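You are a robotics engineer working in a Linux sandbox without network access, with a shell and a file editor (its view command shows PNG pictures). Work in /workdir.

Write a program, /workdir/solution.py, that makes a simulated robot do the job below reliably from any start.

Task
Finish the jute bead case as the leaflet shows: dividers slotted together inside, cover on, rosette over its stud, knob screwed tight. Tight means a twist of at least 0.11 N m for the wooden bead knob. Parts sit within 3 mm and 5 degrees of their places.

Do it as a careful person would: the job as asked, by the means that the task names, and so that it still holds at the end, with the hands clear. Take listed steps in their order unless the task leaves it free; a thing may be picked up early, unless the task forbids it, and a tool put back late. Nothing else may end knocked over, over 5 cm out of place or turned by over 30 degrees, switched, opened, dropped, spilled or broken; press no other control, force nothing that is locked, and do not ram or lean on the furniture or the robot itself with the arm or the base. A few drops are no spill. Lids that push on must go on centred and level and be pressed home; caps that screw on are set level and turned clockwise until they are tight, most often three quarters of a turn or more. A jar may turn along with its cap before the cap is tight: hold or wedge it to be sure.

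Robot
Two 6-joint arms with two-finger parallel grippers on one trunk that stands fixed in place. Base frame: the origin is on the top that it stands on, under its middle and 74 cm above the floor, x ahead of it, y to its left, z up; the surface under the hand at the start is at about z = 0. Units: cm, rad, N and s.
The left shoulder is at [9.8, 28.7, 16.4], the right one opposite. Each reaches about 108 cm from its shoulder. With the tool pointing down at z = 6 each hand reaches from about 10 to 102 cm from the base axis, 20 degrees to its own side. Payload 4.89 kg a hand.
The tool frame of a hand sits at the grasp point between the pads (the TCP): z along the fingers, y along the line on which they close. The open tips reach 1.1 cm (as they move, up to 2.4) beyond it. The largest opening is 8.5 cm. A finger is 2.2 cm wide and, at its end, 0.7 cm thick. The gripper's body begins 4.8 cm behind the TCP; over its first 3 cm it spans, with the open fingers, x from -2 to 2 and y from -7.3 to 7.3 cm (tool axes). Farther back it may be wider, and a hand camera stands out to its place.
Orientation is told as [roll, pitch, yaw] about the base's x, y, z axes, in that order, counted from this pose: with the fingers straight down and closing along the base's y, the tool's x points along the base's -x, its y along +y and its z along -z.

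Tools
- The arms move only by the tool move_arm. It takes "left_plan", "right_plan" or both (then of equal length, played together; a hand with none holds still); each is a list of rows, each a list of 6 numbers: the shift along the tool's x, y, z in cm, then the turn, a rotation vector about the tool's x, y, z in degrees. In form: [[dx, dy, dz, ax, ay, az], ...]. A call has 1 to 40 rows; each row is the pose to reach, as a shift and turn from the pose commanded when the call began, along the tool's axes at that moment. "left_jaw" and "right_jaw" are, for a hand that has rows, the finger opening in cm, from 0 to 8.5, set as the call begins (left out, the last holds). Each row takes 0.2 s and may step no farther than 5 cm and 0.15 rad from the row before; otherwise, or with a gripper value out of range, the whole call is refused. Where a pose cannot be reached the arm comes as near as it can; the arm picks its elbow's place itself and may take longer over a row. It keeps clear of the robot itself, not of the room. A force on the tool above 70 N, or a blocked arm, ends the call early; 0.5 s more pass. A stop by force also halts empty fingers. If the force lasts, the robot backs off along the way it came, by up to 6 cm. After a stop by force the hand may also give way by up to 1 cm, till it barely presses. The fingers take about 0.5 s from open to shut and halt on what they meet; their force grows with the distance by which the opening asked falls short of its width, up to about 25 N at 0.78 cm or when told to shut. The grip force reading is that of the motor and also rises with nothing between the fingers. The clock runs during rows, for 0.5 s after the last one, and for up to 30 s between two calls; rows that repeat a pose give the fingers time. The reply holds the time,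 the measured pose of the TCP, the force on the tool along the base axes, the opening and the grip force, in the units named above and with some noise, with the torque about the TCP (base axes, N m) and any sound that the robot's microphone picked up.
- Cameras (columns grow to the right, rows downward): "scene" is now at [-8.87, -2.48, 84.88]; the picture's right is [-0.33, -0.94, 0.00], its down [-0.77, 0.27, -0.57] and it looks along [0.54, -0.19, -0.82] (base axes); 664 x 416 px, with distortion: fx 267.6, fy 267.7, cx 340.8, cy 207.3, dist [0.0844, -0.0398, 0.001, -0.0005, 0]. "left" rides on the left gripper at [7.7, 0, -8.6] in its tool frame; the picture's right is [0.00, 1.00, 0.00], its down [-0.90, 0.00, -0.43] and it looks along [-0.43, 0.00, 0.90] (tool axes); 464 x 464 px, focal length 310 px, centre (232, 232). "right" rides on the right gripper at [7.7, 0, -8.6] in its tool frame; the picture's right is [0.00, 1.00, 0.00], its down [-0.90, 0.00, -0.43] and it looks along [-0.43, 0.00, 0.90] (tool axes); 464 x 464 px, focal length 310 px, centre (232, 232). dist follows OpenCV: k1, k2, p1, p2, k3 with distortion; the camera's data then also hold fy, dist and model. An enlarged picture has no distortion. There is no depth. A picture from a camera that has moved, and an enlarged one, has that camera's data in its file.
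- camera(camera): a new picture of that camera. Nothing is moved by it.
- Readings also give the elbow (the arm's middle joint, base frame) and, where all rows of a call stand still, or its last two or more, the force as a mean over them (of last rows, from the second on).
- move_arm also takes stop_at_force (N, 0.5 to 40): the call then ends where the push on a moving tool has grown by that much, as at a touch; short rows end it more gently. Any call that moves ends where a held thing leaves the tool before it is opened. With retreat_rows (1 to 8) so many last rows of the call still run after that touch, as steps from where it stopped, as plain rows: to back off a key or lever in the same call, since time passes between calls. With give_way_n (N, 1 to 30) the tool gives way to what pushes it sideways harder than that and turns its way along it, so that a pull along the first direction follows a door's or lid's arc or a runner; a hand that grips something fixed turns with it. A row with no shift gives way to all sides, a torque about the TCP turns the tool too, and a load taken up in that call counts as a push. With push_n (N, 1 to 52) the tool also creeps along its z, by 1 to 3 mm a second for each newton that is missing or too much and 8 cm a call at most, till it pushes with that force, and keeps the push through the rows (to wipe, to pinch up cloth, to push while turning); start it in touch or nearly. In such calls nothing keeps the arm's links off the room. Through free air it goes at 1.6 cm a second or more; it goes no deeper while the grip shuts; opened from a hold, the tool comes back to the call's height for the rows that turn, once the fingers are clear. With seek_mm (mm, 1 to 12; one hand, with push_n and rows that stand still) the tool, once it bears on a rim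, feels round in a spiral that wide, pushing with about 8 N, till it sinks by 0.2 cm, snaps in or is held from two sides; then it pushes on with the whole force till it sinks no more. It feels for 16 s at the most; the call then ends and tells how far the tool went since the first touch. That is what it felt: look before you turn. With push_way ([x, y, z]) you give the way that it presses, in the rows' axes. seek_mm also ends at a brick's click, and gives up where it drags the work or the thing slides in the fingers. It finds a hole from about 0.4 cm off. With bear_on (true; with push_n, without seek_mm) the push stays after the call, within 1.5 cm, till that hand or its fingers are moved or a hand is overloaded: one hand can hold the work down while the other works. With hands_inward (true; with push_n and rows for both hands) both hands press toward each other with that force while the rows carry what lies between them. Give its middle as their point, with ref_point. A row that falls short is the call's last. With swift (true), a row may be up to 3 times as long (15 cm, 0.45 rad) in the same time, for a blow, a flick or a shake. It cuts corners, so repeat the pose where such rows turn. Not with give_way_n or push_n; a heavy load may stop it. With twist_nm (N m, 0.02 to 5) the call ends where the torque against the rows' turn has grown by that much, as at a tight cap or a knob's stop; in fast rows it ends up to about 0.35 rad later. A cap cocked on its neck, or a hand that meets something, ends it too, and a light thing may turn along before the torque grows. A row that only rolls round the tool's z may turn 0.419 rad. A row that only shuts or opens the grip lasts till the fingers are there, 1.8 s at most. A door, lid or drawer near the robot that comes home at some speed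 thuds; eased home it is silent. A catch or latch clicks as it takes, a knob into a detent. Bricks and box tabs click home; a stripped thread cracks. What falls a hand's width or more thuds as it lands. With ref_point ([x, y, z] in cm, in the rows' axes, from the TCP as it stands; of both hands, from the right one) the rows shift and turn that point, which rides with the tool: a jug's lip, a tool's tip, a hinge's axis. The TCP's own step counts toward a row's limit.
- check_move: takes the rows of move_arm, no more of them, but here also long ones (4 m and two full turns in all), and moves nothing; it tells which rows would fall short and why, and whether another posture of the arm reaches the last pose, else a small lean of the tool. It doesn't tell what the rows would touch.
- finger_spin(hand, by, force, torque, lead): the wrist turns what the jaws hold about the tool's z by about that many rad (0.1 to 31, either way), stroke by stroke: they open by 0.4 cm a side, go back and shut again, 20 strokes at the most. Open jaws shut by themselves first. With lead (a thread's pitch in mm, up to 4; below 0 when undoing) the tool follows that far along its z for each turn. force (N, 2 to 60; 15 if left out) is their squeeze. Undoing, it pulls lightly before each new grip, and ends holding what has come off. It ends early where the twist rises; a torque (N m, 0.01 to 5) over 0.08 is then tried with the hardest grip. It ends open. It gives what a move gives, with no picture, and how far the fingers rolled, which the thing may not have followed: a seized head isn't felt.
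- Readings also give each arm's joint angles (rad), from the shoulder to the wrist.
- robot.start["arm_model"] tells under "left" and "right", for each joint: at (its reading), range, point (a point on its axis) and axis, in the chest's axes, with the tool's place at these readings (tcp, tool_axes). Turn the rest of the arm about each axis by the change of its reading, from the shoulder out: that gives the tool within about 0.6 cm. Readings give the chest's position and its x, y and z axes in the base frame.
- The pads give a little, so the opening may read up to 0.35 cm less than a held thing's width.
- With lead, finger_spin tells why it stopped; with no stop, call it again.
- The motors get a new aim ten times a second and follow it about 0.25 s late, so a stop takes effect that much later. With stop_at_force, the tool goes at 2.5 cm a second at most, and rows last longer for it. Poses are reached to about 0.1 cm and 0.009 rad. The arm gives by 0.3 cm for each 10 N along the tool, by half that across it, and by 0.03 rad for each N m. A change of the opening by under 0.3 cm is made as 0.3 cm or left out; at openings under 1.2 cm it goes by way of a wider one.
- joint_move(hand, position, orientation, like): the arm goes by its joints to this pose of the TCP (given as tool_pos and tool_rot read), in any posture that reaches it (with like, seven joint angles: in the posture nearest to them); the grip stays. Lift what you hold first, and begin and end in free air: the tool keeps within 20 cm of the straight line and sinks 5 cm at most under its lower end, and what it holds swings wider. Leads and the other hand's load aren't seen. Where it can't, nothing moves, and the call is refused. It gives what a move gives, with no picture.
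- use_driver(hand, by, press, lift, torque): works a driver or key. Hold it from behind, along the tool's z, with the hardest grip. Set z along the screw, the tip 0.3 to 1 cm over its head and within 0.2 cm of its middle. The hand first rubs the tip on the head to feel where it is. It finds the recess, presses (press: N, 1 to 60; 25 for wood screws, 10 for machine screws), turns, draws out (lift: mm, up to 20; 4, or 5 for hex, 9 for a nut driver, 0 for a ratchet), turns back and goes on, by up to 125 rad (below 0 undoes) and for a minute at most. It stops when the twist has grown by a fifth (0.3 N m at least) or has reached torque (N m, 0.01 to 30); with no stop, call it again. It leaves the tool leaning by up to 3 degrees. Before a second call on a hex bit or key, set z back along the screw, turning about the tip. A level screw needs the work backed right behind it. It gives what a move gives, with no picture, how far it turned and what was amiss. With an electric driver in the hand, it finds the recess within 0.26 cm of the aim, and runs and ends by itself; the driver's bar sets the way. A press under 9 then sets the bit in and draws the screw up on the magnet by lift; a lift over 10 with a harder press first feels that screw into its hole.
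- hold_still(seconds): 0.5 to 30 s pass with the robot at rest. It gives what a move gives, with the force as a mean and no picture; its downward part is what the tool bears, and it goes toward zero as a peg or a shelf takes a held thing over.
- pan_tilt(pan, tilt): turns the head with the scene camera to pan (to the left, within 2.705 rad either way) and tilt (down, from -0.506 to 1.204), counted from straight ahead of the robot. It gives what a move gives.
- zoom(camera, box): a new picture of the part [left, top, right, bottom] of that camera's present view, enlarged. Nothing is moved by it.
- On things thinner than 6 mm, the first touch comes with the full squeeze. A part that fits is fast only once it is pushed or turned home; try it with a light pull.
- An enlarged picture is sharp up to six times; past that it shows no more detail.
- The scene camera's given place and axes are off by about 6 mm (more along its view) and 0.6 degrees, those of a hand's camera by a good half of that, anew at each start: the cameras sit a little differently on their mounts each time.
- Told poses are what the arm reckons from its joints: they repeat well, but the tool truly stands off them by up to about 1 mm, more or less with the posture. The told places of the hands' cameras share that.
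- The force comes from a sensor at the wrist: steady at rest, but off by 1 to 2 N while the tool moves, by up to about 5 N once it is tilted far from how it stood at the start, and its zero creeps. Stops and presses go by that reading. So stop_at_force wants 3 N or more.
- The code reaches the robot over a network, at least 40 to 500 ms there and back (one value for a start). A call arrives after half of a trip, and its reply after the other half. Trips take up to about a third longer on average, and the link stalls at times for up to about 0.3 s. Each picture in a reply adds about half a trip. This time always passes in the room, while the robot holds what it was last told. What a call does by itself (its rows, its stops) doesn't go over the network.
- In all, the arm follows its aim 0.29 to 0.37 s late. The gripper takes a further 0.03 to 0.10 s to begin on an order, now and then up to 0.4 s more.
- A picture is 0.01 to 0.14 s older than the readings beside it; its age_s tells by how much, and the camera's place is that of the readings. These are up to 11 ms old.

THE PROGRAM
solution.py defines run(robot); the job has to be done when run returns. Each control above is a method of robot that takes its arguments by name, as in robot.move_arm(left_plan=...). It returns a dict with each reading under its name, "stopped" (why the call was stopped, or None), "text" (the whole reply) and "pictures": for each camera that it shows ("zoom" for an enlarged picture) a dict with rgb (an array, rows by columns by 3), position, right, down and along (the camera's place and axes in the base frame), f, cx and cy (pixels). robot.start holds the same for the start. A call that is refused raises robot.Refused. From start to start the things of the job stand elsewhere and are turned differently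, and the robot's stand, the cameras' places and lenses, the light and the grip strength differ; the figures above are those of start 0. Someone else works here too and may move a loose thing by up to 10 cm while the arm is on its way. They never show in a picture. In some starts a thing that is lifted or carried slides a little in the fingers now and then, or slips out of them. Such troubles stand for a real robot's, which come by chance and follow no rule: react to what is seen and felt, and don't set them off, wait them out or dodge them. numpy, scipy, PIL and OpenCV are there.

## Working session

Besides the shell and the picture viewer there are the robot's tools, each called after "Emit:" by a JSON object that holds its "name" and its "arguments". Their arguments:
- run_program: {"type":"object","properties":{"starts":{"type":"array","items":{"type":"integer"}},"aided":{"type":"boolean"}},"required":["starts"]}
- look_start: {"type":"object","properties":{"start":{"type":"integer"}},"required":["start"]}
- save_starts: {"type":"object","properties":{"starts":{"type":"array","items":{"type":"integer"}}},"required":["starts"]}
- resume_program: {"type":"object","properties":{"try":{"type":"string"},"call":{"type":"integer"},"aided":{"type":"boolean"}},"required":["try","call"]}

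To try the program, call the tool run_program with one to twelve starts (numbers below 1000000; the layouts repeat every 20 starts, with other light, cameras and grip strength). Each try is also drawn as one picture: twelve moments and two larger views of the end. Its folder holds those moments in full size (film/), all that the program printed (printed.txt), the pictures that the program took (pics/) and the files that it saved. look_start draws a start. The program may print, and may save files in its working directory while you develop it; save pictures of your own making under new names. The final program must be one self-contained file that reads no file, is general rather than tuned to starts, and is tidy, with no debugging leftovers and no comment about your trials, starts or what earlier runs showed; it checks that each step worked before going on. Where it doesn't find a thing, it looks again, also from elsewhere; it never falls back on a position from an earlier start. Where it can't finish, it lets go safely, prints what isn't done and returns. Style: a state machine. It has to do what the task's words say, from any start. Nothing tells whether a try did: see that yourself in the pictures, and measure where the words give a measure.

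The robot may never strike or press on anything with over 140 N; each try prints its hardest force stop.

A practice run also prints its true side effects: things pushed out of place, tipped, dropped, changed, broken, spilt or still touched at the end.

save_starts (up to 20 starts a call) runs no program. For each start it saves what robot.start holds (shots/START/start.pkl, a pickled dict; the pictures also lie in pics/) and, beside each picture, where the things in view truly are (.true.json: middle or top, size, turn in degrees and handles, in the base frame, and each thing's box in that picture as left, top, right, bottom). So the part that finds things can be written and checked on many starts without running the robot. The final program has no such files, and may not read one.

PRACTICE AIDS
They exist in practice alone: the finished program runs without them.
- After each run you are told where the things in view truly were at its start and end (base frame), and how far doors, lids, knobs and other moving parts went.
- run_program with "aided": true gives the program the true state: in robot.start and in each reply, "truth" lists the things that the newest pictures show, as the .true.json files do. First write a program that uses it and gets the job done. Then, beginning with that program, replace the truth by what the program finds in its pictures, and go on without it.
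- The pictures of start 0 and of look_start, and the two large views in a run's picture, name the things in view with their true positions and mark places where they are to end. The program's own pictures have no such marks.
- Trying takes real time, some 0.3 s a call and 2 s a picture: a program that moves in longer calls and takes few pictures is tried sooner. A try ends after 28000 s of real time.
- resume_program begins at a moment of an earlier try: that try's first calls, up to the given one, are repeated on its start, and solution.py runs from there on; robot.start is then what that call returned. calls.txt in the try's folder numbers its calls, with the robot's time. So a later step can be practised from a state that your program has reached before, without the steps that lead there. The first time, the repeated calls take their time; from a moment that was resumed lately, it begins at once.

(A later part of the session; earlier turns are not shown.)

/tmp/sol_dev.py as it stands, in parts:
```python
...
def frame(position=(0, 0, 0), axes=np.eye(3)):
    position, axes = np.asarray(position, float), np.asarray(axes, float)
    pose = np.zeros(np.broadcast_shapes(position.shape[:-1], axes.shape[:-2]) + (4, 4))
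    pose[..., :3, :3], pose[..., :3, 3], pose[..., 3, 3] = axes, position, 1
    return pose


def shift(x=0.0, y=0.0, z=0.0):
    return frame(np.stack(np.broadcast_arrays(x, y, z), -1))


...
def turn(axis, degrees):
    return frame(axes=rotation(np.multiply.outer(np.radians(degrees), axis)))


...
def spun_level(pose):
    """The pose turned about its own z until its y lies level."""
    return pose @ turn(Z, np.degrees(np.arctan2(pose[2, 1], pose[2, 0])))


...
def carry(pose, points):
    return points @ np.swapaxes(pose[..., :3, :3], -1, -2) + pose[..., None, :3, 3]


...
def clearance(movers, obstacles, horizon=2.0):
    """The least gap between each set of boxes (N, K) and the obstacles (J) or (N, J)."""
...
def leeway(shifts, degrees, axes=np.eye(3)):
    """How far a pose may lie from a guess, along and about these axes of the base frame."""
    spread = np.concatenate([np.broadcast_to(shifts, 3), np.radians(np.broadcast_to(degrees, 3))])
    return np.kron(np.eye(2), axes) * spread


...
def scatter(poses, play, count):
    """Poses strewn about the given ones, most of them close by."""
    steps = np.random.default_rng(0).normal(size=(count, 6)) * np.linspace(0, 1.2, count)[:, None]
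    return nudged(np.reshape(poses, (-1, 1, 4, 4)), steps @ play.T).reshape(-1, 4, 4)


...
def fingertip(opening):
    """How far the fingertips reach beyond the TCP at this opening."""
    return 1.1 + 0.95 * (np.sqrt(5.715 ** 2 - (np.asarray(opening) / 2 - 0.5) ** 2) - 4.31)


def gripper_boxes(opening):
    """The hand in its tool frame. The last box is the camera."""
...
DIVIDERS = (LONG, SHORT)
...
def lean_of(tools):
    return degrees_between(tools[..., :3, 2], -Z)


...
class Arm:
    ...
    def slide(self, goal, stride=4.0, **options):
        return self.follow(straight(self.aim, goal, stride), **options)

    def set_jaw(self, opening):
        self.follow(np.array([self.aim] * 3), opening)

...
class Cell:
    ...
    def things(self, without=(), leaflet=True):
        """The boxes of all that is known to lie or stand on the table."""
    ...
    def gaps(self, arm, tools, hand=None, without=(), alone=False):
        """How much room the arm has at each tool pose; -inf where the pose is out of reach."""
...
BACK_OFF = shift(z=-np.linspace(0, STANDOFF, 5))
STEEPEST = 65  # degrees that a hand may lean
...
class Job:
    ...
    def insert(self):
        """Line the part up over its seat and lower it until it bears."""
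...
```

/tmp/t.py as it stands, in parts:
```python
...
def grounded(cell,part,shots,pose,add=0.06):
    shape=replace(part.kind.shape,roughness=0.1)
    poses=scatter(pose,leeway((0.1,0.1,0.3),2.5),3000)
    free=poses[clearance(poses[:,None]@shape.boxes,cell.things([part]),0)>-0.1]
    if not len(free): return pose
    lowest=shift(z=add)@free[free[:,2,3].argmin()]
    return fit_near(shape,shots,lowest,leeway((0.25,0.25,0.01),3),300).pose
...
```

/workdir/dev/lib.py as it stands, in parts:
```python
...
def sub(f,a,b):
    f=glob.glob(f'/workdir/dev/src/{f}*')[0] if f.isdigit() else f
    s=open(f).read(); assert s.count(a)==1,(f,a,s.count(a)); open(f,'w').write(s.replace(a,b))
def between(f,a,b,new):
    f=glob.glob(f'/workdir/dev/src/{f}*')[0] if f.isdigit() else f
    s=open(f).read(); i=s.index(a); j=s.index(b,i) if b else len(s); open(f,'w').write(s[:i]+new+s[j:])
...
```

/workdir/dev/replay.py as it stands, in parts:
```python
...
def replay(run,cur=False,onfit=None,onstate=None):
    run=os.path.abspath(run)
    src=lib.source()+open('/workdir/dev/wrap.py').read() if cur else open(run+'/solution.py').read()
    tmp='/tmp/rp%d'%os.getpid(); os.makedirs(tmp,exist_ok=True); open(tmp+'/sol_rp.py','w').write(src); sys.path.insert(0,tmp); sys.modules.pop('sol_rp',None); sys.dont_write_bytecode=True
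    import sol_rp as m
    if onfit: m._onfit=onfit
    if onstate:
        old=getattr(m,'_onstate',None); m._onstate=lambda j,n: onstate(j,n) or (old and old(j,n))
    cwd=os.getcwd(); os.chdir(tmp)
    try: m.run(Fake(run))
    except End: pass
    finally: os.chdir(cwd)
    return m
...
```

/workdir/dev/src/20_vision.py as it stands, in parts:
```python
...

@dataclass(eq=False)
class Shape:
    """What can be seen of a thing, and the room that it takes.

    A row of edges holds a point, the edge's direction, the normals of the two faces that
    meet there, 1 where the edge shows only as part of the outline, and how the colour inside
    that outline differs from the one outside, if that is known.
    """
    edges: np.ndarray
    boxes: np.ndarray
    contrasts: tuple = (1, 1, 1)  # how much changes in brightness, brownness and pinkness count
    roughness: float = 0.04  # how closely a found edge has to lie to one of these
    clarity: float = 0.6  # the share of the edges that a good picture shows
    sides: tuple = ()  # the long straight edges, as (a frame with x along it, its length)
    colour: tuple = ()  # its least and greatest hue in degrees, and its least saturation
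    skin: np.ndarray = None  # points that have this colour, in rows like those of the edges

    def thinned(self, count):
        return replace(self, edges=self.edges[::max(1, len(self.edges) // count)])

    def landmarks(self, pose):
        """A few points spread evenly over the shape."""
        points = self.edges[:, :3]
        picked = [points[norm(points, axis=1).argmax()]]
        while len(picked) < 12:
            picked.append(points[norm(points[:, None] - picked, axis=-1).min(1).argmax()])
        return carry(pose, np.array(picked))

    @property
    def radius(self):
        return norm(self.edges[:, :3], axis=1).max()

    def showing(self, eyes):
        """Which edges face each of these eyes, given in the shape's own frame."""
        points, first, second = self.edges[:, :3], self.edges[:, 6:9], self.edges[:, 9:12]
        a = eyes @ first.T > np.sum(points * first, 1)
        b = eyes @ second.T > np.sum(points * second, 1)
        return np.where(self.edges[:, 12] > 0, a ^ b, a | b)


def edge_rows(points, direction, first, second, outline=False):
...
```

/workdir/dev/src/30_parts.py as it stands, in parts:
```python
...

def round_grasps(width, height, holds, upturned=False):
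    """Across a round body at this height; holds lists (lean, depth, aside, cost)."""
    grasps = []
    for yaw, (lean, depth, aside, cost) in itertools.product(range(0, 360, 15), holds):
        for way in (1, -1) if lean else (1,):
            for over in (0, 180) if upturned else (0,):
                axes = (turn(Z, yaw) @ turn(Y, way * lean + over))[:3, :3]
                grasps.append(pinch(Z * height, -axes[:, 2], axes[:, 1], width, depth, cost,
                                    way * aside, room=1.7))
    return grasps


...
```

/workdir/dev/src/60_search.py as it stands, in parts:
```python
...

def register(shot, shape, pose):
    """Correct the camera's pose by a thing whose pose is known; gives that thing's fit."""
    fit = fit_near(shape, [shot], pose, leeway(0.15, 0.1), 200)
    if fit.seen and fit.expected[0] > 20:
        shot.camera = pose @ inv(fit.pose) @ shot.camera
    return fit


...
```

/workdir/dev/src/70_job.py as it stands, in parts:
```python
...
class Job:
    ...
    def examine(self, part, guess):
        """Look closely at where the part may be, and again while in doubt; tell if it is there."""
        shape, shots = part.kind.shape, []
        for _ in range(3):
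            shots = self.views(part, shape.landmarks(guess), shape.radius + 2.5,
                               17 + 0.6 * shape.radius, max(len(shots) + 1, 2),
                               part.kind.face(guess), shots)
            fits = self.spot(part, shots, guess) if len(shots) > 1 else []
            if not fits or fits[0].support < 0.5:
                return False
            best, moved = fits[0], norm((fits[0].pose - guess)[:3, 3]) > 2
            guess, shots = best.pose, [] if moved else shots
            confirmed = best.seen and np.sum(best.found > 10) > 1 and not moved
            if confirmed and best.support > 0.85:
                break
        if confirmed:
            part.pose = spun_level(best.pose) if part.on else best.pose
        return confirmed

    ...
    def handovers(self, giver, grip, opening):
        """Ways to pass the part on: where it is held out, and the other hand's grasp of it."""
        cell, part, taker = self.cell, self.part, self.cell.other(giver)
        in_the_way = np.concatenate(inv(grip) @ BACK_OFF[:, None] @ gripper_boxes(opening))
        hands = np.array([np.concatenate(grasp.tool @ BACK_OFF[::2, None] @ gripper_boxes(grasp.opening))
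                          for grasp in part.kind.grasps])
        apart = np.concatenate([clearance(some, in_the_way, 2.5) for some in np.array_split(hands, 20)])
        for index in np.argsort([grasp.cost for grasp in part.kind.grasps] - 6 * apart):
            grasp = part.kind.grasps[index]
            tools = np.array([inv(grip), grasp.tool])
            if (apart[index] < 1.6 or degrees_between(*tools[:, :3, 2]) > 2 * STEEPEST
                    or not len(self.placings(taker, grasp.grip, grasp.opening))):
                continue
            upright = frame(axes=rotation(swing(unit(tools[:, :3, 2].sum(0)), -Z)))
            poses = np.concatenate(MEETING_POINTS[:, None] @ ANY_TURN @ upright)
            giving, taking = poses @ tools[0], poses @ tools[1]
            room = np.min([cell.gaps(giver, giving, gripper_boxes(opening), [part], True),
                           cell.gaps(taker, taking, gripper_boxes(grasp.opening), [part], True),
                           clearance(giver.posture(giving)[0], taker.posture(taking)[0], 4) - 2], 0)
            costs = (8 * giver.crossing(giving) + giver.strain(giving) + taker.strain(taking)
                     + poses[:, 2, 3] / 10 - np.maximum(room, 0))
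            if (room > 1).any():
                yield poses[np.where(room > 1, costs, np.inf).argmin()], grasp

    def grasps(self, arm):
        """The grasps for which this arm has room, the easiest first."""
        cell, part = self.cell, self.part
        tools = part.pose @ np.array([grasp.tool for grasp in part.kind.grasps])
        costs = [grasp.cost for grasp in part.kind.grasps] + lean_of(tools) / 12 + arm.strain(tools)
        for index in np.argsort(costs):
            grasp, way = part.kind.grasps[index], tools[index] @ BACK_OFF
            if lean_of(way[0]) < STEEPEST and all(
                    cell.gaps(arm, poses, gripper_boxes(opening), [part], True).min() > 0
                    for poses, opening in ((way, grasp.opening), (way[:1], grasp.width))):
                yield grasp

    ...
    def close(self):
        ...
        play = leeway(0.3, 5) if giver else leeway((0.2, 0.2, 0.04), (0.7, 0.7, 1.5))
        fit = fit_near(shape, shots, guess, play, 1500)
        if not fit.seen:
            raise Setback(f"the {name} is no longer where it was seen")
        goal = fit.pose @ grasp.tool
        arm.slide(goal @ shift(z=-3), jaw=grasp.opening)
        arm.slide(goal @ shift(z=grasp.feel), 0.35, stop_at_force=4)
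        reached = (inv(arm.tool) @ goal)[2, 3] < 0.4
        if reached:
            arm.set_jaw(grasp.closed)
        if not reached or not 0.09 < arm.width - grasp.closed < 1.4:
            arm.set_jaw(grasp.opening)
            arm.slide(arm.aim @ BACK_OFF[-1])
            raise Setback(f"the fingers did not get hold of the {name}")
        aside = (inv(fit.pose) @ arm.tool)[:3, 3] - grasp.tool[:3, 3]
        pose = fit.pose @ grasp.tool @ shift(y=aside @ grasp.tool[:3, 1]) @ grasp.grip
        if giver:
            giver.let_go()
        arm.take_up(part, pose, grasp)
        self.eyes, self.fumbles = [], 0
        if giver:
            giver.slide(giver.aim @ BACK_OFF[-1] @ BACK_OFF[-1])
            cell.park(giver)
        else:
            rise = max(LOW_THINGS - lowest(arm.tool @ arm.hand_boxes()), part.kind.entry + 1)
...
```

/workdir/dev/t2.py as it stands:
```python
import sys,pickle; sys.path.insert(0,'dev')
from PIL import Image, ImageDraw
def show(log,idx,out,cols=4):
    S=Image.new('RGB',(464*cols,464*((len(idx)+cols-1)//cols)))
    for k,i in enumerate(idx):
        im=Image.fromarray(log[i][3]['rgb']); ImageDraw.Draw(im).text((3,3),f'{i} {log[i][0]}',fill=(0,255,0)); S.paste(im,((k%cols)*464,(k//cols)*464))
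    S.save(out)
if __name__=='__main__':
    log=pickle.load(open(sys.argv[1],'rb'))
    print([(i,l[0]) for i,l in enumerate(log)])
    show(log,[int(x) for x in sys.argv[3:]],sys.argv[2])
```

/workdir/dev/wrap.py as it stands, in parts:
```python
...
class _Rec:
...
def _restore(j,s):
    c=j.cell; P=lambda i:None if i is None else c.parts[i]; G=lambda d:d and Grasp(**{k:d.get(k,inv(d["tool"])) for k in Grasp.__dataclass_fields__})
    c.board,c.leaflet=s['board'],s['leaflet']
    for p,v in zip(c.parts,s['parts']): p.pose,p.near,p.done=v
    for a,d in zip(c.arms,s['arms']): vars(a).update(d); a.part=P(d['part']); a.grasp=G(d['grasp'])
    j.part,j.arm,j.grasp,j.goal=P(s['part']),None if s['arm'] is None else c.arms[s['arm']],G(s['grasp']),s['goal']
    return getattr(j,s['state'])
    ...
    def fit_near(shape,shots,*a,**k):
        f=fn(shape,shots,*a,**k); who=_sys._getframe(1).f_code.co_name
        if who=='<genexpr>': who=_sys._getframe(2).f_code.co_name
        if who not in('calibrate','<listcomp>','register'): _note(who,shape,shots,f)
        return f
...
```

```bash
cd /workdir && cat > /tmp/e.py <<'E'
import sys; sys.path.insert(0,'dev')
from lib import sub,between
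sub('60','''def register(shot''','''def grounded(cell, part, shots, pose):
    """The pose, fitted anew at the height at which the part rests on what is under it."""
    shape = replace(part.kind.shape, roughness=0.1)
    poses = scatter(pose, leeway((0.1, 0.1, 0.3), 2.5), 3000)
    poses = poses[clearance(poses[:, None] @ shape.boxes, cell.things([part]), 0) > -0.1]
    if not len(poses) or abs(poses[:, 2, 3].min() + 0.08 - pose[2, 3]) > 0.45:
        return pose
    resting = shift(z=0.08) @ poses[poses[:, 2, 3].argmin()]
    return fit_near(shape, shots, resting, leeway((0.25, 0.25, 0.01), 3), 300).pose


def register(shot''')
sub('70','''        if confirmed:
            part.pose = spun_level(best.pose) if part.on else best.pose
''','''        if confirmed and part.kind in DIVIDERS:
            part.pose = grounded(self.cell, part, shots, guess)
        elif confirmed:
            part.pose = spun_level(guess) if part.on else guess
''')
between('30','@dataclass\nclass Grasp','def round_grasps','''@dataclass(eq=False)
class Grasp:
    way: np.ndarray  # the tool's poses in the part's frame, from its approach until it shuts
    grip: np.ndarray  # the part in the tool's frame, once it is held
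    width: float
    opening: float
    closed: float  # the opening asked for to hold the part
    cost: float
    feel: float  # how much deeper the fingers go, unless they touch something

    @property
    def tool(self):
        return self.way[0]


def pinch(point, approach, closing, width, depth, cost, aside=0.0, room=1.5, feel=0.0):
    """The grasp that has this point on the pads: depth from their ends, aside from their middle."""
    across = np.cross(closing, approach)
    position = np.asarray(point, float) + approach * (depth - fingertip(width)) + across * aside
    tool = frame(position, np.stack([across, closing, approach], 1))
    return Grasp(tool[None], inv(tool), width, width + room, max(width - 1, 0), cost, feel)


def scoop(grasp, side, degrees, bite):
    """The grasp of a divider that lies aslant, reached by first raising its high edge.

    One finger bites under that edge and turns the divider about the low one, by these degrees.
    """
    under = np.sign(degrees) * side
    edge, pivot = shift(0, 0.15 * under, 1.9 * side * np.array([1, -1]))
    corners = carry(grasp.tool, np.array([(x, 0, fingertip(grasp.opening)) for x in (1.1, -1.1)]))
    shallow = shift(z=side * (1.9 - bite - np.min(side * corners[:, 2]))) @ grasp.tool
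    hooked = edge @ turn(X, degrees) @ inv(edge) @ shift(y=under * (0.3 - grasp.opening) / 2)
    beside = shift(z=0.35 * side / np.sin(np.radians(abs(degrees)))) @ hooked
    raised = pivot @ turn(X, degrees) @ inv(pivot)
    return replace(grasp, way=np.array([*([beside, hooked, raised] @ shallow), raised @ grasp.tool]),
                   cost=grasp.cost + abs(degrees) / 8 - 14 * bite)


def divider_grasps(length):
    """By the faces from any edge, or across the width where the divider lies flat."""
    half, grasps = length / 2, []
    for closing, side, way in itertools.product((1, -1), repeat=3):
        for x, lean in itertools.product({0, 1.9, 3.4, half - 1.4}, (0, 12, -12, 25, -25, 45, -45)):
            if x or way > 0:
                approach = turn(Y, lean)[:3, 2] * -side
                grasps.append(pinch((x * way, 0, 1.9 * side), approach, Y * closing, 0.3,
                                    1.6 - abs(lean) / 100, x + abs(lean) / 8))
        for lean, z in ((0, 0), (30, 0.8), (55, 1.4)):
            approach = turn(Y, -lean * side * way)[:3, 0] * -way
            grasps.append(pinch((half * way, 0, z * side), approach, Y * closing, 0.3, 1.8, 6))
        stations = (half - 0.2, half - 0.7, half - 1.4, half - 2.4, 2.0, 0.0)
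        for x, lean, depth in itertools.product(stations, (0, 20, -20), (0.08, 0.7)):
            if (x or way > 0) and (x < half - 0.5 or not lean):
                approach = turn(Z, lean)[:3, 1] * side
                low = 1.1 * np.sin(np.radians(abs(lean)))
                grasps.append(pinch((x * way, 0, 0), approach, Z * closing, 3.8, depth - low / 3,
                                    8 - 3 * depth + abs(lean) / 4 + (x > half - 0.5) * 3,
                                    0.7 * np.sign(lean) * closing, room=1.0, feel=0.35))
        for x, lean in itertools.product((half - 1.2, half - 0.5, half - 0.05), (0, 25, 50)):
            approach = turn(Y, lean * side * way)[:3, 2] * -side
            grasp = pinch((x * way, 0, 1.9 * side), approach, Y * closing, 0.3, 1.3, 22 + x - half)
            grasps += [scoop(grasp, side, sense * degrees, bite) for sense, degrees, bite
                       in itertools.product((1, -1), (20, 32, 44, 55), (0.65, 0.4))]
    return grasps


''')
sub('70','''        hands = np.array([np.concatenate(grasp.tool @ BACK_OFF[::2, None] @ gripper_boxes(grasp.opening))
                          for grasp in part.kind.grasps])
''','''        grasps = [grasp for grasp in part.kind.grasps if len(grasp.way) == 1]
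        hands = np.array([np.concatenate(grasp.tool @ BACK_OFF[::2, None] @ gripper_boxes(grasp.opening))
                          for grasp in grasps])
''')
sub('70','''        for index in np.argsort([grasp.cost for grasp in part.kind.grasps] - 6 * apart):
            grasp = part.kind.grasps[index]
''','''        for index in np.argsort([grasp.cost for grasp in grasps] - 6 * apart):
            grasp = grasps[index]
''')
sub('70','''            grasp, way = part.kind.grasps[index], tools[index] @ BACK_OFF
            if lean_of(way[0]) < STEEPEST and all(
                    cell.gaps(arm, poses, gripper_boxes(opening), [part], True).min() > 0
                    for poses, opening in ((way, grasp.opening), (way[:1], grasp.width))):
''','''            grasp = part.kind.grasps[index]
            way = part.pose @ grasp.way
            if lean_of(way[0]) < STEEPEST and all(
                    cell.gaps(arm, poses, gripper_boxes(opening), [part], True).min() > 0
                    for poses, opening in ((way, grasp.opening), (way[-1:], grasp.width),
                                           (way[0] @ BACK_OFF[1:], grasp.opening))):
''')
sub('70','''        if reached:
            arm.set_jaw(grasp.closed)
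''','''        for pose in fit.pose @ grasp.way[1:] if reached else ():
            arm.slide(pose, 0.15, stop_at_force=8)
        if reached:
            arm.set_jaw(grasp.closed)
''')
sub('70','''        aside = (inv(fit.pose) @ arm.tool)[:3, 3] - grasp.tool[:3, 3]
        pose = fit.pose @ grasp.tool @ shift(y=aside @ grasp.tool[:3, 1]) @ grasp.grip
''','''        goal = fit.pose @ grasp.way[-1]
        pose = goal @ shift(y=(inv(goal) @ arm.tool)[1, 3]) @ grasp.grip
''')
sub('/workdir/dev/wrap.py','''Grasp(**{k:d.get(k,inv(d["tool"])) for k in Grasp.__dataclass_fields__})''','''Grasp(**{k:d[k] if k in d else d["tool"][None] if k=="way" else inv(d["tool"]) for k in Grasp.__dataclass_fields__})''')
E
python3 /tmp/e.py; cat dev/rest.py; cat /tmp/t2.py | head -40; cat /tmp/t3.py | head -40
```

```text
"""sample resting poses of a fallen part, and count those without a grasp"""
import sys,time,pickle,os; sys.path.insert(0,'/workdir/dev')
import snap,numpy as np
from scipy.optimize import linprog
def heights(m,boxes,pts):
    h=np.zeros(len(pts)); o=np.c_[pts,np.full(len(pts),30.)]
    for b in boxes: 
        d=m.ray_depth(o,np.tile([0,0,-1.],(len(pts),1)),b); h=np.maximum(h,np.where(np.isfinite(d),30-d,0))
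    return h
def settle(m,boxes,xy,yaw,local,thick):
    """local: footprint points (n,2) of a plate whose normal is z"""
    R=m.turn(m.Z,yaw)[:3,:3]; base=R.copy()
    for it in range(6):
        P=np.c_[local,np.full(len(local),-thick)]@R.T
        h=heights(m,boxes,P[:,:2]+xy)
        r=linprog([1,0,0],A_ub=-np.c_[np.ones(len(P)),P[:,:2]],b_ub=-h,bounds=[(0,20),(-1,1),(-1,1)])
        n=m.unit(np.array([-r.x[1],-r.x[2],1])); R=m.rotation(m.swing(m.Z,n))@base
    P=np.c_[local,np.full(len(local),-thick)]@R.T; h=heights(m,boxes,P[:,:2]+xy)
    z=(h-P[:,2]).max()
    if z>r.x[0]+thick/n[2]+0.15 or n[2]<0.75: return None
    return m.frame((*xy,z),R)
def sample(m,j,k,n,where):
    c=j.cell; rng=np.random.default_rng(k); out=[]
    for i,p in enumerate(c.parts[:5]): p.pose=c.board@p.place if i<k else j.racked(c.board)[i]; p.done=i<k
    part=j.part=c.parts[k]; part.pose=None; boxes=c.things(); half=part.kind.shape.boxes[0,0,0]
    local=m.combos(np.linspace(-half,half,50),np.linspace(-1.9,1.9,20)).T
    while len(out)<n:
        if where=='rack': lx,ly,yaw=m.RACKS[k]+rng.normal()*2,rng.normal()*.7,90+rng.normal()*8
        else: lx,ly,yaw=rng.uniform(-10,m.RACKS[k]),rng.normal()*3,rng.uniform(0,180)
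        at=c.board@m.shift(lx,ly,0)@m.turn(m.Z,yaw)
        p=settle(m,boxes,at[:2,3],np.degrees(np.arctan2(at[1,0],at[0,0])),local,.15)
        if p is not None: out.append(p@m.turn(m.X,90))
    return out
if __name__=='__main__':
    m,j=snap.job_at('runs/026_start36','reach',4,1); c=j.cell
    for where in ('rack','way'):
        for k in (0,1,2,4):
            f=f'/tmp/rest_{where}{k}.pkl'
            P=sample(m,j,k,0,where)
            if not os.path.exists(f): pickle.dump(sample(m,j,k,60,where),open(f,'wb'))
            P=pickle.load(open(f,'rb')); bad=[]; t=time.time(); rolled=shoved=0
            for p in P:
                j.part.pose=p; g=next((g for a in c.nearest_first(p[:3,3]) for g in j.grasps(a)),None)
                if g is None:
                    w=c.ways_out(j.part); j.part.pose=m.frame(2.3*w[0])@p if len(w) else p
                    g2=next((g for a in c.nearest_first(p[:3,3]) for g in j.grasps(a)),None); shoved+=g2 is not None
                    if g2 is not None: continue
                if g is None: l=np.linalg.inv(c.board)@p; bad.append('(%.1f %.1f z%.1f roll%.0f pitch%.0f yaw%.0f)'%(*l[:3,3],np.degrees(np.arcsin(abs(l[2,2]))),np.degrees(np.arcsin(abs(l[2,0]))),np.degrees(np.arctan2(l[1,0],l[0,0]))%180))
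                else: rolled+=not np.allclose(g.tool@g.grip,np.eye(4))
            print(where,k,'no grasp',len(bad),'of',len(P),'rolled',rolled,'shoved',shoved,'%.2fs'%((time.time()-t)/len(P)),*bad[:3])
import sys; sys.path.insert(0,'dev')
import snap,numpy as np
m,j=snap.job_at('runs/024_start15','align',6)
c=j.cell; a=j.holder; o=c.other(a)
print('holder body'); print(a.body()[:4,:3,3])
pt=c.cover.pose[:3,3]+[0,0,4]
for dist in (22,26,30,34):
    tools=c.viewpoints(o,pt,dist)
    g=c.gaps(o,tools); ga=c.gaps(o,tools,alone=True)
    lee=np.concatenate(m.shift(z=[-6,3])[:,None]@a.body())
    cl=m.clearance(tools[:,None]@o.hand_boxes(),lee,4)
    ok=(g>1.5)&(cl>3)
    print(dist,len(tools),'able',np.isfinite(g).sum(),'alone',(ga>1.5).sum(),'gaps',(g>1.5).sum(),'lee',ok.sum())
    n=0
    for t in tools[ok][::5]:
        n+=c.route(o,o.aim,t,o.hand_boxes()) is not None
    print('routes',n,len(tools[ok][::5]))
print('start gap',c.gaps(o,o.aim[None]))
import sys,time; sys.path.insert(0,'dev')
import snap,numpy as np
m,j=snap.job_at('runs/026_start36','reach',4,1)
c=j.cell
print(j.part.pose[:3,3]); t=time.time(); print(c.ways_out(j.part),time.time()-t)
try: j.shove()
except BaseException as e: print(repr(e),time.time()-t)
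```

```bash
cd /workdir && ls dev dev/src && wc -l dev/src/* && cat dev/src/30_*
```

```text
dev:
base.py
build.sh
c1.py
c2.py
c3.py
cal1.py
cal2.py
cal3.py
cal_grab.py
cv1.py
d1.py
d2.py
d3.py
d4.py
d5.py
d6.py
ev.py
ex1.py
ex10.py
ex2.py
ex3.py
ex4.py
ex5.py
ex6.py
ex7.py
ex8.py
ex9.py
f1.py
f2.py
g1.py
g2.py
geo.py
grab.py
hook_drop.py
jumps.py
k1.py
k2.py
k3.py
k4.py
lib.py
log.sh
mount1.pkl
mounts.pkl
moves.py
neg.py
r1.py
r2.py
r3.py
replay.py
rest.py
resume.py
sb.sh
sheet.py
snap.py
sq.py
src
t1.py
t2.py
tr.py
v1.py
v2.py
v3.py
v4.py
wrap.py

dev/src:
10_geometry.py
20_vision.py
30_parts.py
40_arm.py
50_cell.py
60_search.py
70_job.py
   127 dev/src/10_geometry.py
   386 dev/src/20_vision.py
   275 dev/src/30_parts.py
   204 dev/src/40_arm.py
   225 dev/src/50_cell.py
   196 dev/src/60_search.py
   638 dev/src/70_job.py
  2051 total

# ------------------------------------------------------------------- the kit and its board
# The board's frame lies on the table under the middle of the case, with x toward the racks.

BOARD_TOP, FLOOR, RIM = 0.9, 1.4, 6.1
BOSS_TOP, STUD_TOP = 1.8, 3.9  # over the plane in which the cover rests on the rim
RACKS = (13.5, 19.0, 24.5, 30.0, 35.5)
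NO_BOXES = np.zeros((0, 4, 4))


def fingertip(opening):
    """How far the fingertips reach beyond the TCP at this opening."""
    return 1.1 + 0.95 * (np.sqrt(5.715 ** 2 - (np.asarray(opening) / 2 - 0.5) ** 2) - 4.31)


def gripper_boxes(opening):
    """The hand in its tool frame. The last box is the camera."""
    half, tip = opening / 2, fingertip(opening)
    finger = [box((-1.1, 1.1), (half, half + 0.75), (tip - 3.8, tip)),
              box((-0.8, 0.8), (half + 0.75, half + 1.4), (tip - 3.8, tip - 0.6)),
              box((-1.5, 1.5), (half, half + 1.9), (tip - 4.4, tip - 3.7)),
              box((-1.9, 1.9), (half, half + 3.2), (tip - 6.0, tip - 4.3))]
    upper, lower = min(half + 4.4, 7.4), 6.2 + 0.28 * half
    return np.concatenate([finger, turn(Z, 180) @ finger, [
        box((-2, 2), (-upper, upper), (tip - 7.5, tip - 6.0)),
        box((-2, 2), (-lower, lower), (-10.6, tip - 7.5)),
        box((-4, 4), (-4, 4), (-29, -10.6)),
        box((-5.4, -2), (-2, 2), (-12.5, -8.8)),
        box((4, 9.5), (-1.6, 1.6), (-12.5, -8.1))]])


def board_boxes():
    """The board with its racks, peg and jig, and the case with its guides."""
    low, high = BOARD_TOP, 2.7
    boxes = [box((-39, 39), (-11, 11), (0, low)), box((-34.8, -34.2), (3.7, 4.3), (low, high)),
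             box((-8.2, 8.2), (-5.7, 5.7), (low, FLOOR))]
    for s in (1, -1):
        boxes += [box((7.5 * s, 8.2 * s), (-5.7, 5.7), (low, RIM)),
                  box((-8.2, 8.2), (5 * s, 5.7 * s), (low, RIM)),
                  box((8.3 * s, 9.3 * s), (-6.8, 6.8), (low, high)),
                  box((-9.3, 9.3), (5.8 * s, 6.8 * s), (low, high))]
        boxes += [box((7 * s, 7.5 * s), (y - 0.2, y + 0.2), (FLOOR, 5))
                  for y in (-2.1, -1.3, 1.3, 2.1)]
        boxes += [box((x + 0.18 * s, x + 0.88 * s), (-half, half), (low, 1.9))
                  for x, half in zip(RACKS, (5, 5, 3.5, 3.5, 3.5))]
    return np.array(boxes)


def divider_shape(length, slots, slotted_side, colour):
    """A divider along x with z up. slotted_side is 1 for slots from above, -1 from below."""
    half, edge = length / 2, 1.9 * slotted_side
    stops = [-half + 0.3, *(x + d for x in slots for d in (-0.45, 0.45)), half - 0.3]
    rows, skin = [], []
    for face in (Y, -Y):
        for z in (-0.3, 1.2):
            ends = (np.array([x, 0, z]) + 0.15 * face for x in (0.4 - half, half - 0.4))
            skin.append(line(*ends, face, face, 1.0))

        def add(a, b, side, spacing=0.6):
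            ends = (np.array([x, 0, z]) + 0.15 * face for x, z in (a, b))
            rows.append(line(*ends, face, side, spacing))

        add((-half + 0.2, -edge), (half - 0.2, -edge), -slotted_side * Z)
        for a, b in zip(stops[::2], stops[1::2]):
            add((a, edge), (b, edge), slotted_side * Z)
        for end in (1, -1):
            add((end * half, -1.7), (end * half, 1.7), end * X, 0.4)
        for x, d in itertools.product(slots, (-0.16, 0.16)):
            add((x + d, 0.05 * edge), (x + d, 0.8 * edge), face, 0.4)
    skin = np.vstack(skin)
    return Shape(np.vstack(rows), box((-half, half), (-0.15, 0.15), (-1.9, 1.9))[None],
                 clarity=0.7, sides=((shift(z=1.9), length), (shift(z=-1.9), length)),
                 colour=colour, skin=skin[np.abs(skin[:, :1] - slots).min(1) > 0.35])


def stud_edges(length, spacing):
    profile = [(0.3, STUD_TOP - length), (0.3, STUD_TOP - 0.15), (0.2, STUD_TOP), (0, STUD_TOP)]
    return np.vstack([lathe(profile, spacing, 20), ring(0.2, STUD_TOP, count=20)])


TAN, PURPLE, PINK, RUST = (28, 85, 0.06), (-55, 22, 0.15), (-5, 19, 0.35), (14, 33, 0.33)
DOWN = (0, -1)
CASE = Shape(np.vstack([tinted(rectangle(16.4, 11.4, RIM, 0.7), bright=1),
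                        tinted(rectangle(15, 10, RIM, 0.3), bright=-1)]), NO_BOXES, clarity=0.7)
STUD = Shape(stud_edges(1.1, 0.1), NO_BOXES, contrasts=(0.5, 1, 1))
COVER = Shape(
    np.vstack([tinted(piping(16.12, 11.12, 0.52, 0.18), bright=1, red=-0.5, yellow=-0.7),
               rectangle(16.34, 11.34, 0.07, 0.7, DOWN, (0.8, 0.6), True),
               ring(1.97, BOSS_TOP, count=24), stud_edges(2.0, 0.3)[::2]]),
    np.array([box((-8.2, 8.2), (-5.7, 5.7), (0, 0.65)), box((-7.4, 7.4), (-4.9, 4.9), (-0.7, 0)),
              box((-2, 2), (-2, 2), (0.65, BOSS_TOP)),
              box((-0.3, 0.3), (-0.3, 0.3), (BOSS_TOP, STUD_TOP))]),
    contrasts=(0.7, 1, 1), roughness=0.07, clarity=0.54,
    sides=((shift(0, 5.6, 0.5), 16.4), (shift(8.1, 0, 0.5) @ turn(Z, 90), 11.4)))
ROSETTE = Shape(
    np.vstack([tinted(lathe([(0, -0.45), (2.3, -0.45), (2.39, -0.33), (2.39, 0), (2.28, 0.13),
                             (0, 0.13)], 0.2, 48), red=0.6, yellow=-0.8),
               tinted(ring(0.82, 0.28), red=-1, yellow=1),
               tinted(ring(0.39, 0.36, count=20), red=0.3, yellow=-1),
               ring(0.35, -0.45, DOWN, DOWN, count=20)]),
    turn(Z, [0, 45, 90, 135]) @ box((-2.4, 2.4), (-1, 1), (-0.45, 0.45)),
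    contrasts=(0.1, 0.25, 2), roughness=0.05, clarity=0.52, colour=PINK,
    skin=np.vstack([ring(1.3, 0.3, count=8), ring(1.95, 0.2, count=12),
                    ring(2.39, -0.15, (1, 0), count=20),
                    ring(0.62, -0.45, DOWN, count=12), ring(1.9, -0.45, DOWN, count=12)]))
KNOB = Shape(
    np.vstack([lathe([(0, -1), (0.86, -1), (1.19, -0.56), (1.19, 0.56), (0.86, 1), (0, 1)], 0.15),
               ring(0.33, 1, count=24), ring(0.33, -1, DOWN, DOWN, count=24)]),
    box((-1.2, 1.2), (-1.2, 1.2), (-1, 1))[None], contrasts=(0.5, 1, 1.5), clarity=0.62,
    colour=RUST,
    skin=np.vstack([ring(0.65, 1, count=10), ring(0.65, -1, DOWN, count=10),
                    ring(1.19, 0.3, (1, 0), count=14), ring(1.19, -0.3, (1, 0), count=14)]))
# The leaflet stands on the origin and leans back along x.
LEAN = turn(Y, 27)
SHEET = carry(LEAN, np.array([(0, 21, 29.7), (0, 21, 0), (0, -21, 0), (0, -21, 29.7)]))
LEAFLET = Shape(np.vstack([line(a, b, -X, -X, 1.5) for a, b in zip(SHEET, SHEET[1:])]),
                np.array([LEAN @ box((-0.3, 8), (-21.5, 21.5), (0, 30)),
                          box((6, 20), (-21.5, 21.5), (0, 10))]))


@dataclass(eq=False)
class Grasp:
    way: np.ndarray  # the tool's poses in the part's frame, from its approach until it shuts
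    grip: np.ndarray  # the part in the tool's frame, once it is held
    width: float
    opening: float
    closed: float  # the opening asked for to hold the part
    cost: float
    feel: float  # how much deeper the fingers go, unless they touch something

    @property
    def tool(self):
        return self.way[0]


def pinch(point, approach, closing, width, depth, cost, aside=0.0, room=1.5, feel=0.0):
    """The grasp that has this point on the pads: depth from their ends, aside from their middle."""
    across = np.cross(closing, approach)
    position = np.asarray(point, float) + approach * (depth - fingertip(width)) + across * aside
    tool = frame(position, np.stack([across, closing, approach], 1))
    return Grasp(tool[None], inv(tool), width, width + room, max(width - 1, 0), cost, feel)


def scoop(grasp, side, degrees, bite):
    """The grasp of a divider that lies aslant, reached by first raising its high edge.

    One finger bites under that edge and turns the divider about the low one, by these degrees.
    """
    under = np.sign(degrees) * side
    edge, pivot = shift(0, 0.15 * under, 1.9 * side * np.array([1, -1]))
    corners = carry(grasp.tool, np.array([(x, 0, fingertip(grasp.opening)) for x in (1.1, -1.1)]))
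    shallow = shift(z=side * (1.9 - bite - np.min(side * corners[:, 2]))) @ grasp.tool
    hooked = edge @ turn(X, degrees) @ inv(edge) @ shift(y=under * (0.3 - grasp.opening) / 2)
    beside = shift(z=0.35 * side / np.sin(np.radians(abs(degrees)))) @ hooked
    raised = pivot @ turn(X, degrees) @ inv(pivot)
    return replace(grasp, way=np.array([*([beside, hooked, raised] @ shallow), raised @ grasp.tool]),
                   cost=grasp.cost + abs(degrees) / 8 - 14 * bite)


def divider_grasps(length):
    """By the faces from any edge, or across the width where the divider lies flat."""
    half, grasps = length / 2, []
    for closing, side, way in itertools.product((1, -1), repeat=3):
        for x, lean in itertools.product({0, 1.9, 3.4, half - 1.4}, (0, 12, -12, 25, -25, 45, -45)):
            if x or way > 0:
                approach = turn(Y, lean)[:3, 2] * -side
                grasps.append(pinch((x * way, 0, 1.9 * side), approach, Y * closing, 0.3,
                                    1.6 - abs(lean) / 100, x + abs(lean) / 8))
        for lean, z in ((0, 0), (30, 0.8), (55, 1.4)):
            approach = turn(Y, -lean * side * way)[:3, 0] * -way
            grasps.append(pinch((half * way, 0, z * side), approach, Y * closing, 0.3, 1.8, 6))
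        stations = (half - 0.2, half - 0.7, half - 1.4, half - 2.4, 2.0, 0.0)
        for x, lean, depth in itertools.product(stations, (0, 20, -20), (0.08, 0.7)):
            if (x or way > 0) and (x < half - 0.5 or not lean):
                approach = turn(Z, lean)[:3, 1] * side
                low = 1.1 * np.sin(np.radians(abs(lean)))
                grasps.append(pinch((x * way, 0, 0), approach, Z * closing, 3.8, depth - low / 3,
                                    8 - 3 * depth + abs(lean) / 4 + (x > half - 0.5) * 3,
                                    0.7 * np.sign(lean) * closing, room=1.0, feel=0.35))
        for x, lean in itertools.product((half - 1.2, half - 0.5, half - 0.05), (0, 25, 50)):
            approach = turn(Y, lean * side * way)[:3, 2] * -side
            grasp = pinch((x * way, 0, 1.9 * side), approach, Y * closing, 0.3, 1.3, 22 + x - half)
            grasps += [scoop(grasp, side, sense * degrees, bite) for sense, degrees, bite
                       in itertools.product((1, -1), (20, 32, 44, 55), (0.65, 0.4))]
    return grasps


def round_grasps(width, height, holds, upturned=False):
    """Across a round body at this height; holds lists (lean, depth, aside, cost)."""
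    grasps = []
    for yaw, (lean, depth, aside, cost) in itertools.product(range(0, 360, 15), holds):
        for way in (1, -1) if lean else (1,):
            for over in (0, 180) if upturned else (0,):
                axes = (turn(Z, yaw) @ turn(Y, way * lean + over))[:3, :3]
                grasps.append(pinch(Z * height, -axes[:, 2], axes[:, 1], width, depth, cost,
                                    way * aside, room=1.7))
    return grasps


@dataclass(eq=False)
class Kind:
    name: str
    shape: Shape
    grasps: list
    symmetries: np.ndarray
    hover: float  # how high over its seat it is measured in the hand
    entry: float  # how high over its seat it starts to engage
    caught: float  # how high over its seat it may be let go
    push: float  # N
    slack: tuple = (0.25, 4)  # how far from its place it may be seen, in cm and degrees
    thread: float = 0.0  # how far it is screwed down from its seat to its place

    def face(self, pose):
        """The normal of the part's broad side, which a camera should not see edge-on."""
        return None if self is BEAD else pose[:3, 1 if self in DIVIDERS else 2]

    def tilt(self, poses):
        """How many degrees the part is from lying the right way up."""
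        upward = poses[..., 2, 1 if self in DIVIDERS else 2]
        return np.degrees(np.arccos(np.clip(upward if self in (LID, FLOWER) else abs(upward), -1, 1)))


HALF_TURN, ANY_TURN = turn(Z, [0, 180]), turn(Z, np.arange(0, 360, 15))
LONG = Kind("long divider", divider_shape(14.8, (-3.8, 0, 3.8), 1, TAN), divider_grasps(14.8),
            HALF_TURN, hover=5.5, entry=3.6, caught=2.6, push=5)
SHORT = Kind("short divider", divider_shape(9.8, (-1.7, 1.7), -1, PURPLE), divider_grasps(9.8),
             HALF_TURN, hover=5.5, entry=3.8, caught=1.6, push=5)
LID = Kind("cover", COVER,
           round_grasps(4.0, 1.2, [(0, 0.35, 0, 0), (15, 0.25, 0.5, 3), (28, 0.15, 0.7, 6)]),
           HALF_TURN, hover=2.2, entry=0.9, caught=0.9, push=8)
FLOWER = Kind("rosette", ROSETTE,
              round_grasps(4.7, 0, [(0, 0.33, 0, 0), (12, 0.24, 0.5, 3), (24, 0.2, 0.65, 5),
                                    (36, 0.15, 0.7, 8), (50, 0.2, 0.8, 11), (62, 0.25, 0.82, 14)],
                           True),
              ANY_TURN, hover=3.4, entry=2.1, caught=1.0, push=4, slack=(0.5, 12))
BEAD = Kind("knob", KNOB,
            round_grasps(2.4, 0, [(0, 0.65, 0, 0), (15, 0.6, 0, 2), (30, 0.55, 0.2, 3),
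                                  (45, 0.5, 0.3, 4), (45, 0.5, -0.3, 4), (60, 0.5, -0.3, 6),
                                  (85, 0.6, 0, 9)], True),
            np.concatenate([ANY_TURN, turn(X, 180) @ ANY_TURN]),
            hover=1.9, entry=0.6, caught=0.3, push=4, slack=(0.25, 15), thread=0.6)
DIVIDERS = (LONG, SHORT)
FROM_ABOVE = pinch((0, 0, 0), -Z, Y, 2.4, 0.6, 0)  # the grasp for turning the knob
PITCH = 1.0  # mm
TWIST = 0.16  # N m, with a margin over the 0.11 that counts as tight


@dataclass(eq=False)
class Part:
    kind: Kind
    place: np.ndarray  # in the frame of the board, or of the part that it goes on
    on: "Part" = None
    pose: np.ndarray = None  # None while it is held or lost
    near: np.ndarray = None  # where it was last known to be
    done: bool = False


def nearest_place(part, pose, place):
    """The place, turned as far toward the pose as the part's symmetry allows."""
    places = place @ part.kind.symmetries
    place = places[norm(difference(pose, places)[:, 3:], axis=1).argmin()]
    if part.on:
        return frame(place[:3, 3], rotation(swing(pose[:3, 2], place[:3, 2])) @ pose[:3, :3])
    return place


def kit():
    """The parts in the leaflet's order."""
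    middle = FLOOR + 1.9
    parts = [Part(LONG, shift(0, y, middle)) for y in (-1.7, 1.7)]
    parts += [Part(SHORT, shift(x, 0, middle) @ turn(Z, 90)) for x in (-3.8, 0, 3.8)]
    cover = Part(LID, shift(z=RIM))
    return parts + [cover, Part(FLOWER, shift(z=BOSS_TOP + 0.45), cover),
                    Part(BEAD, shift(z=BOSS_TOP + 1.92), cover)]
```

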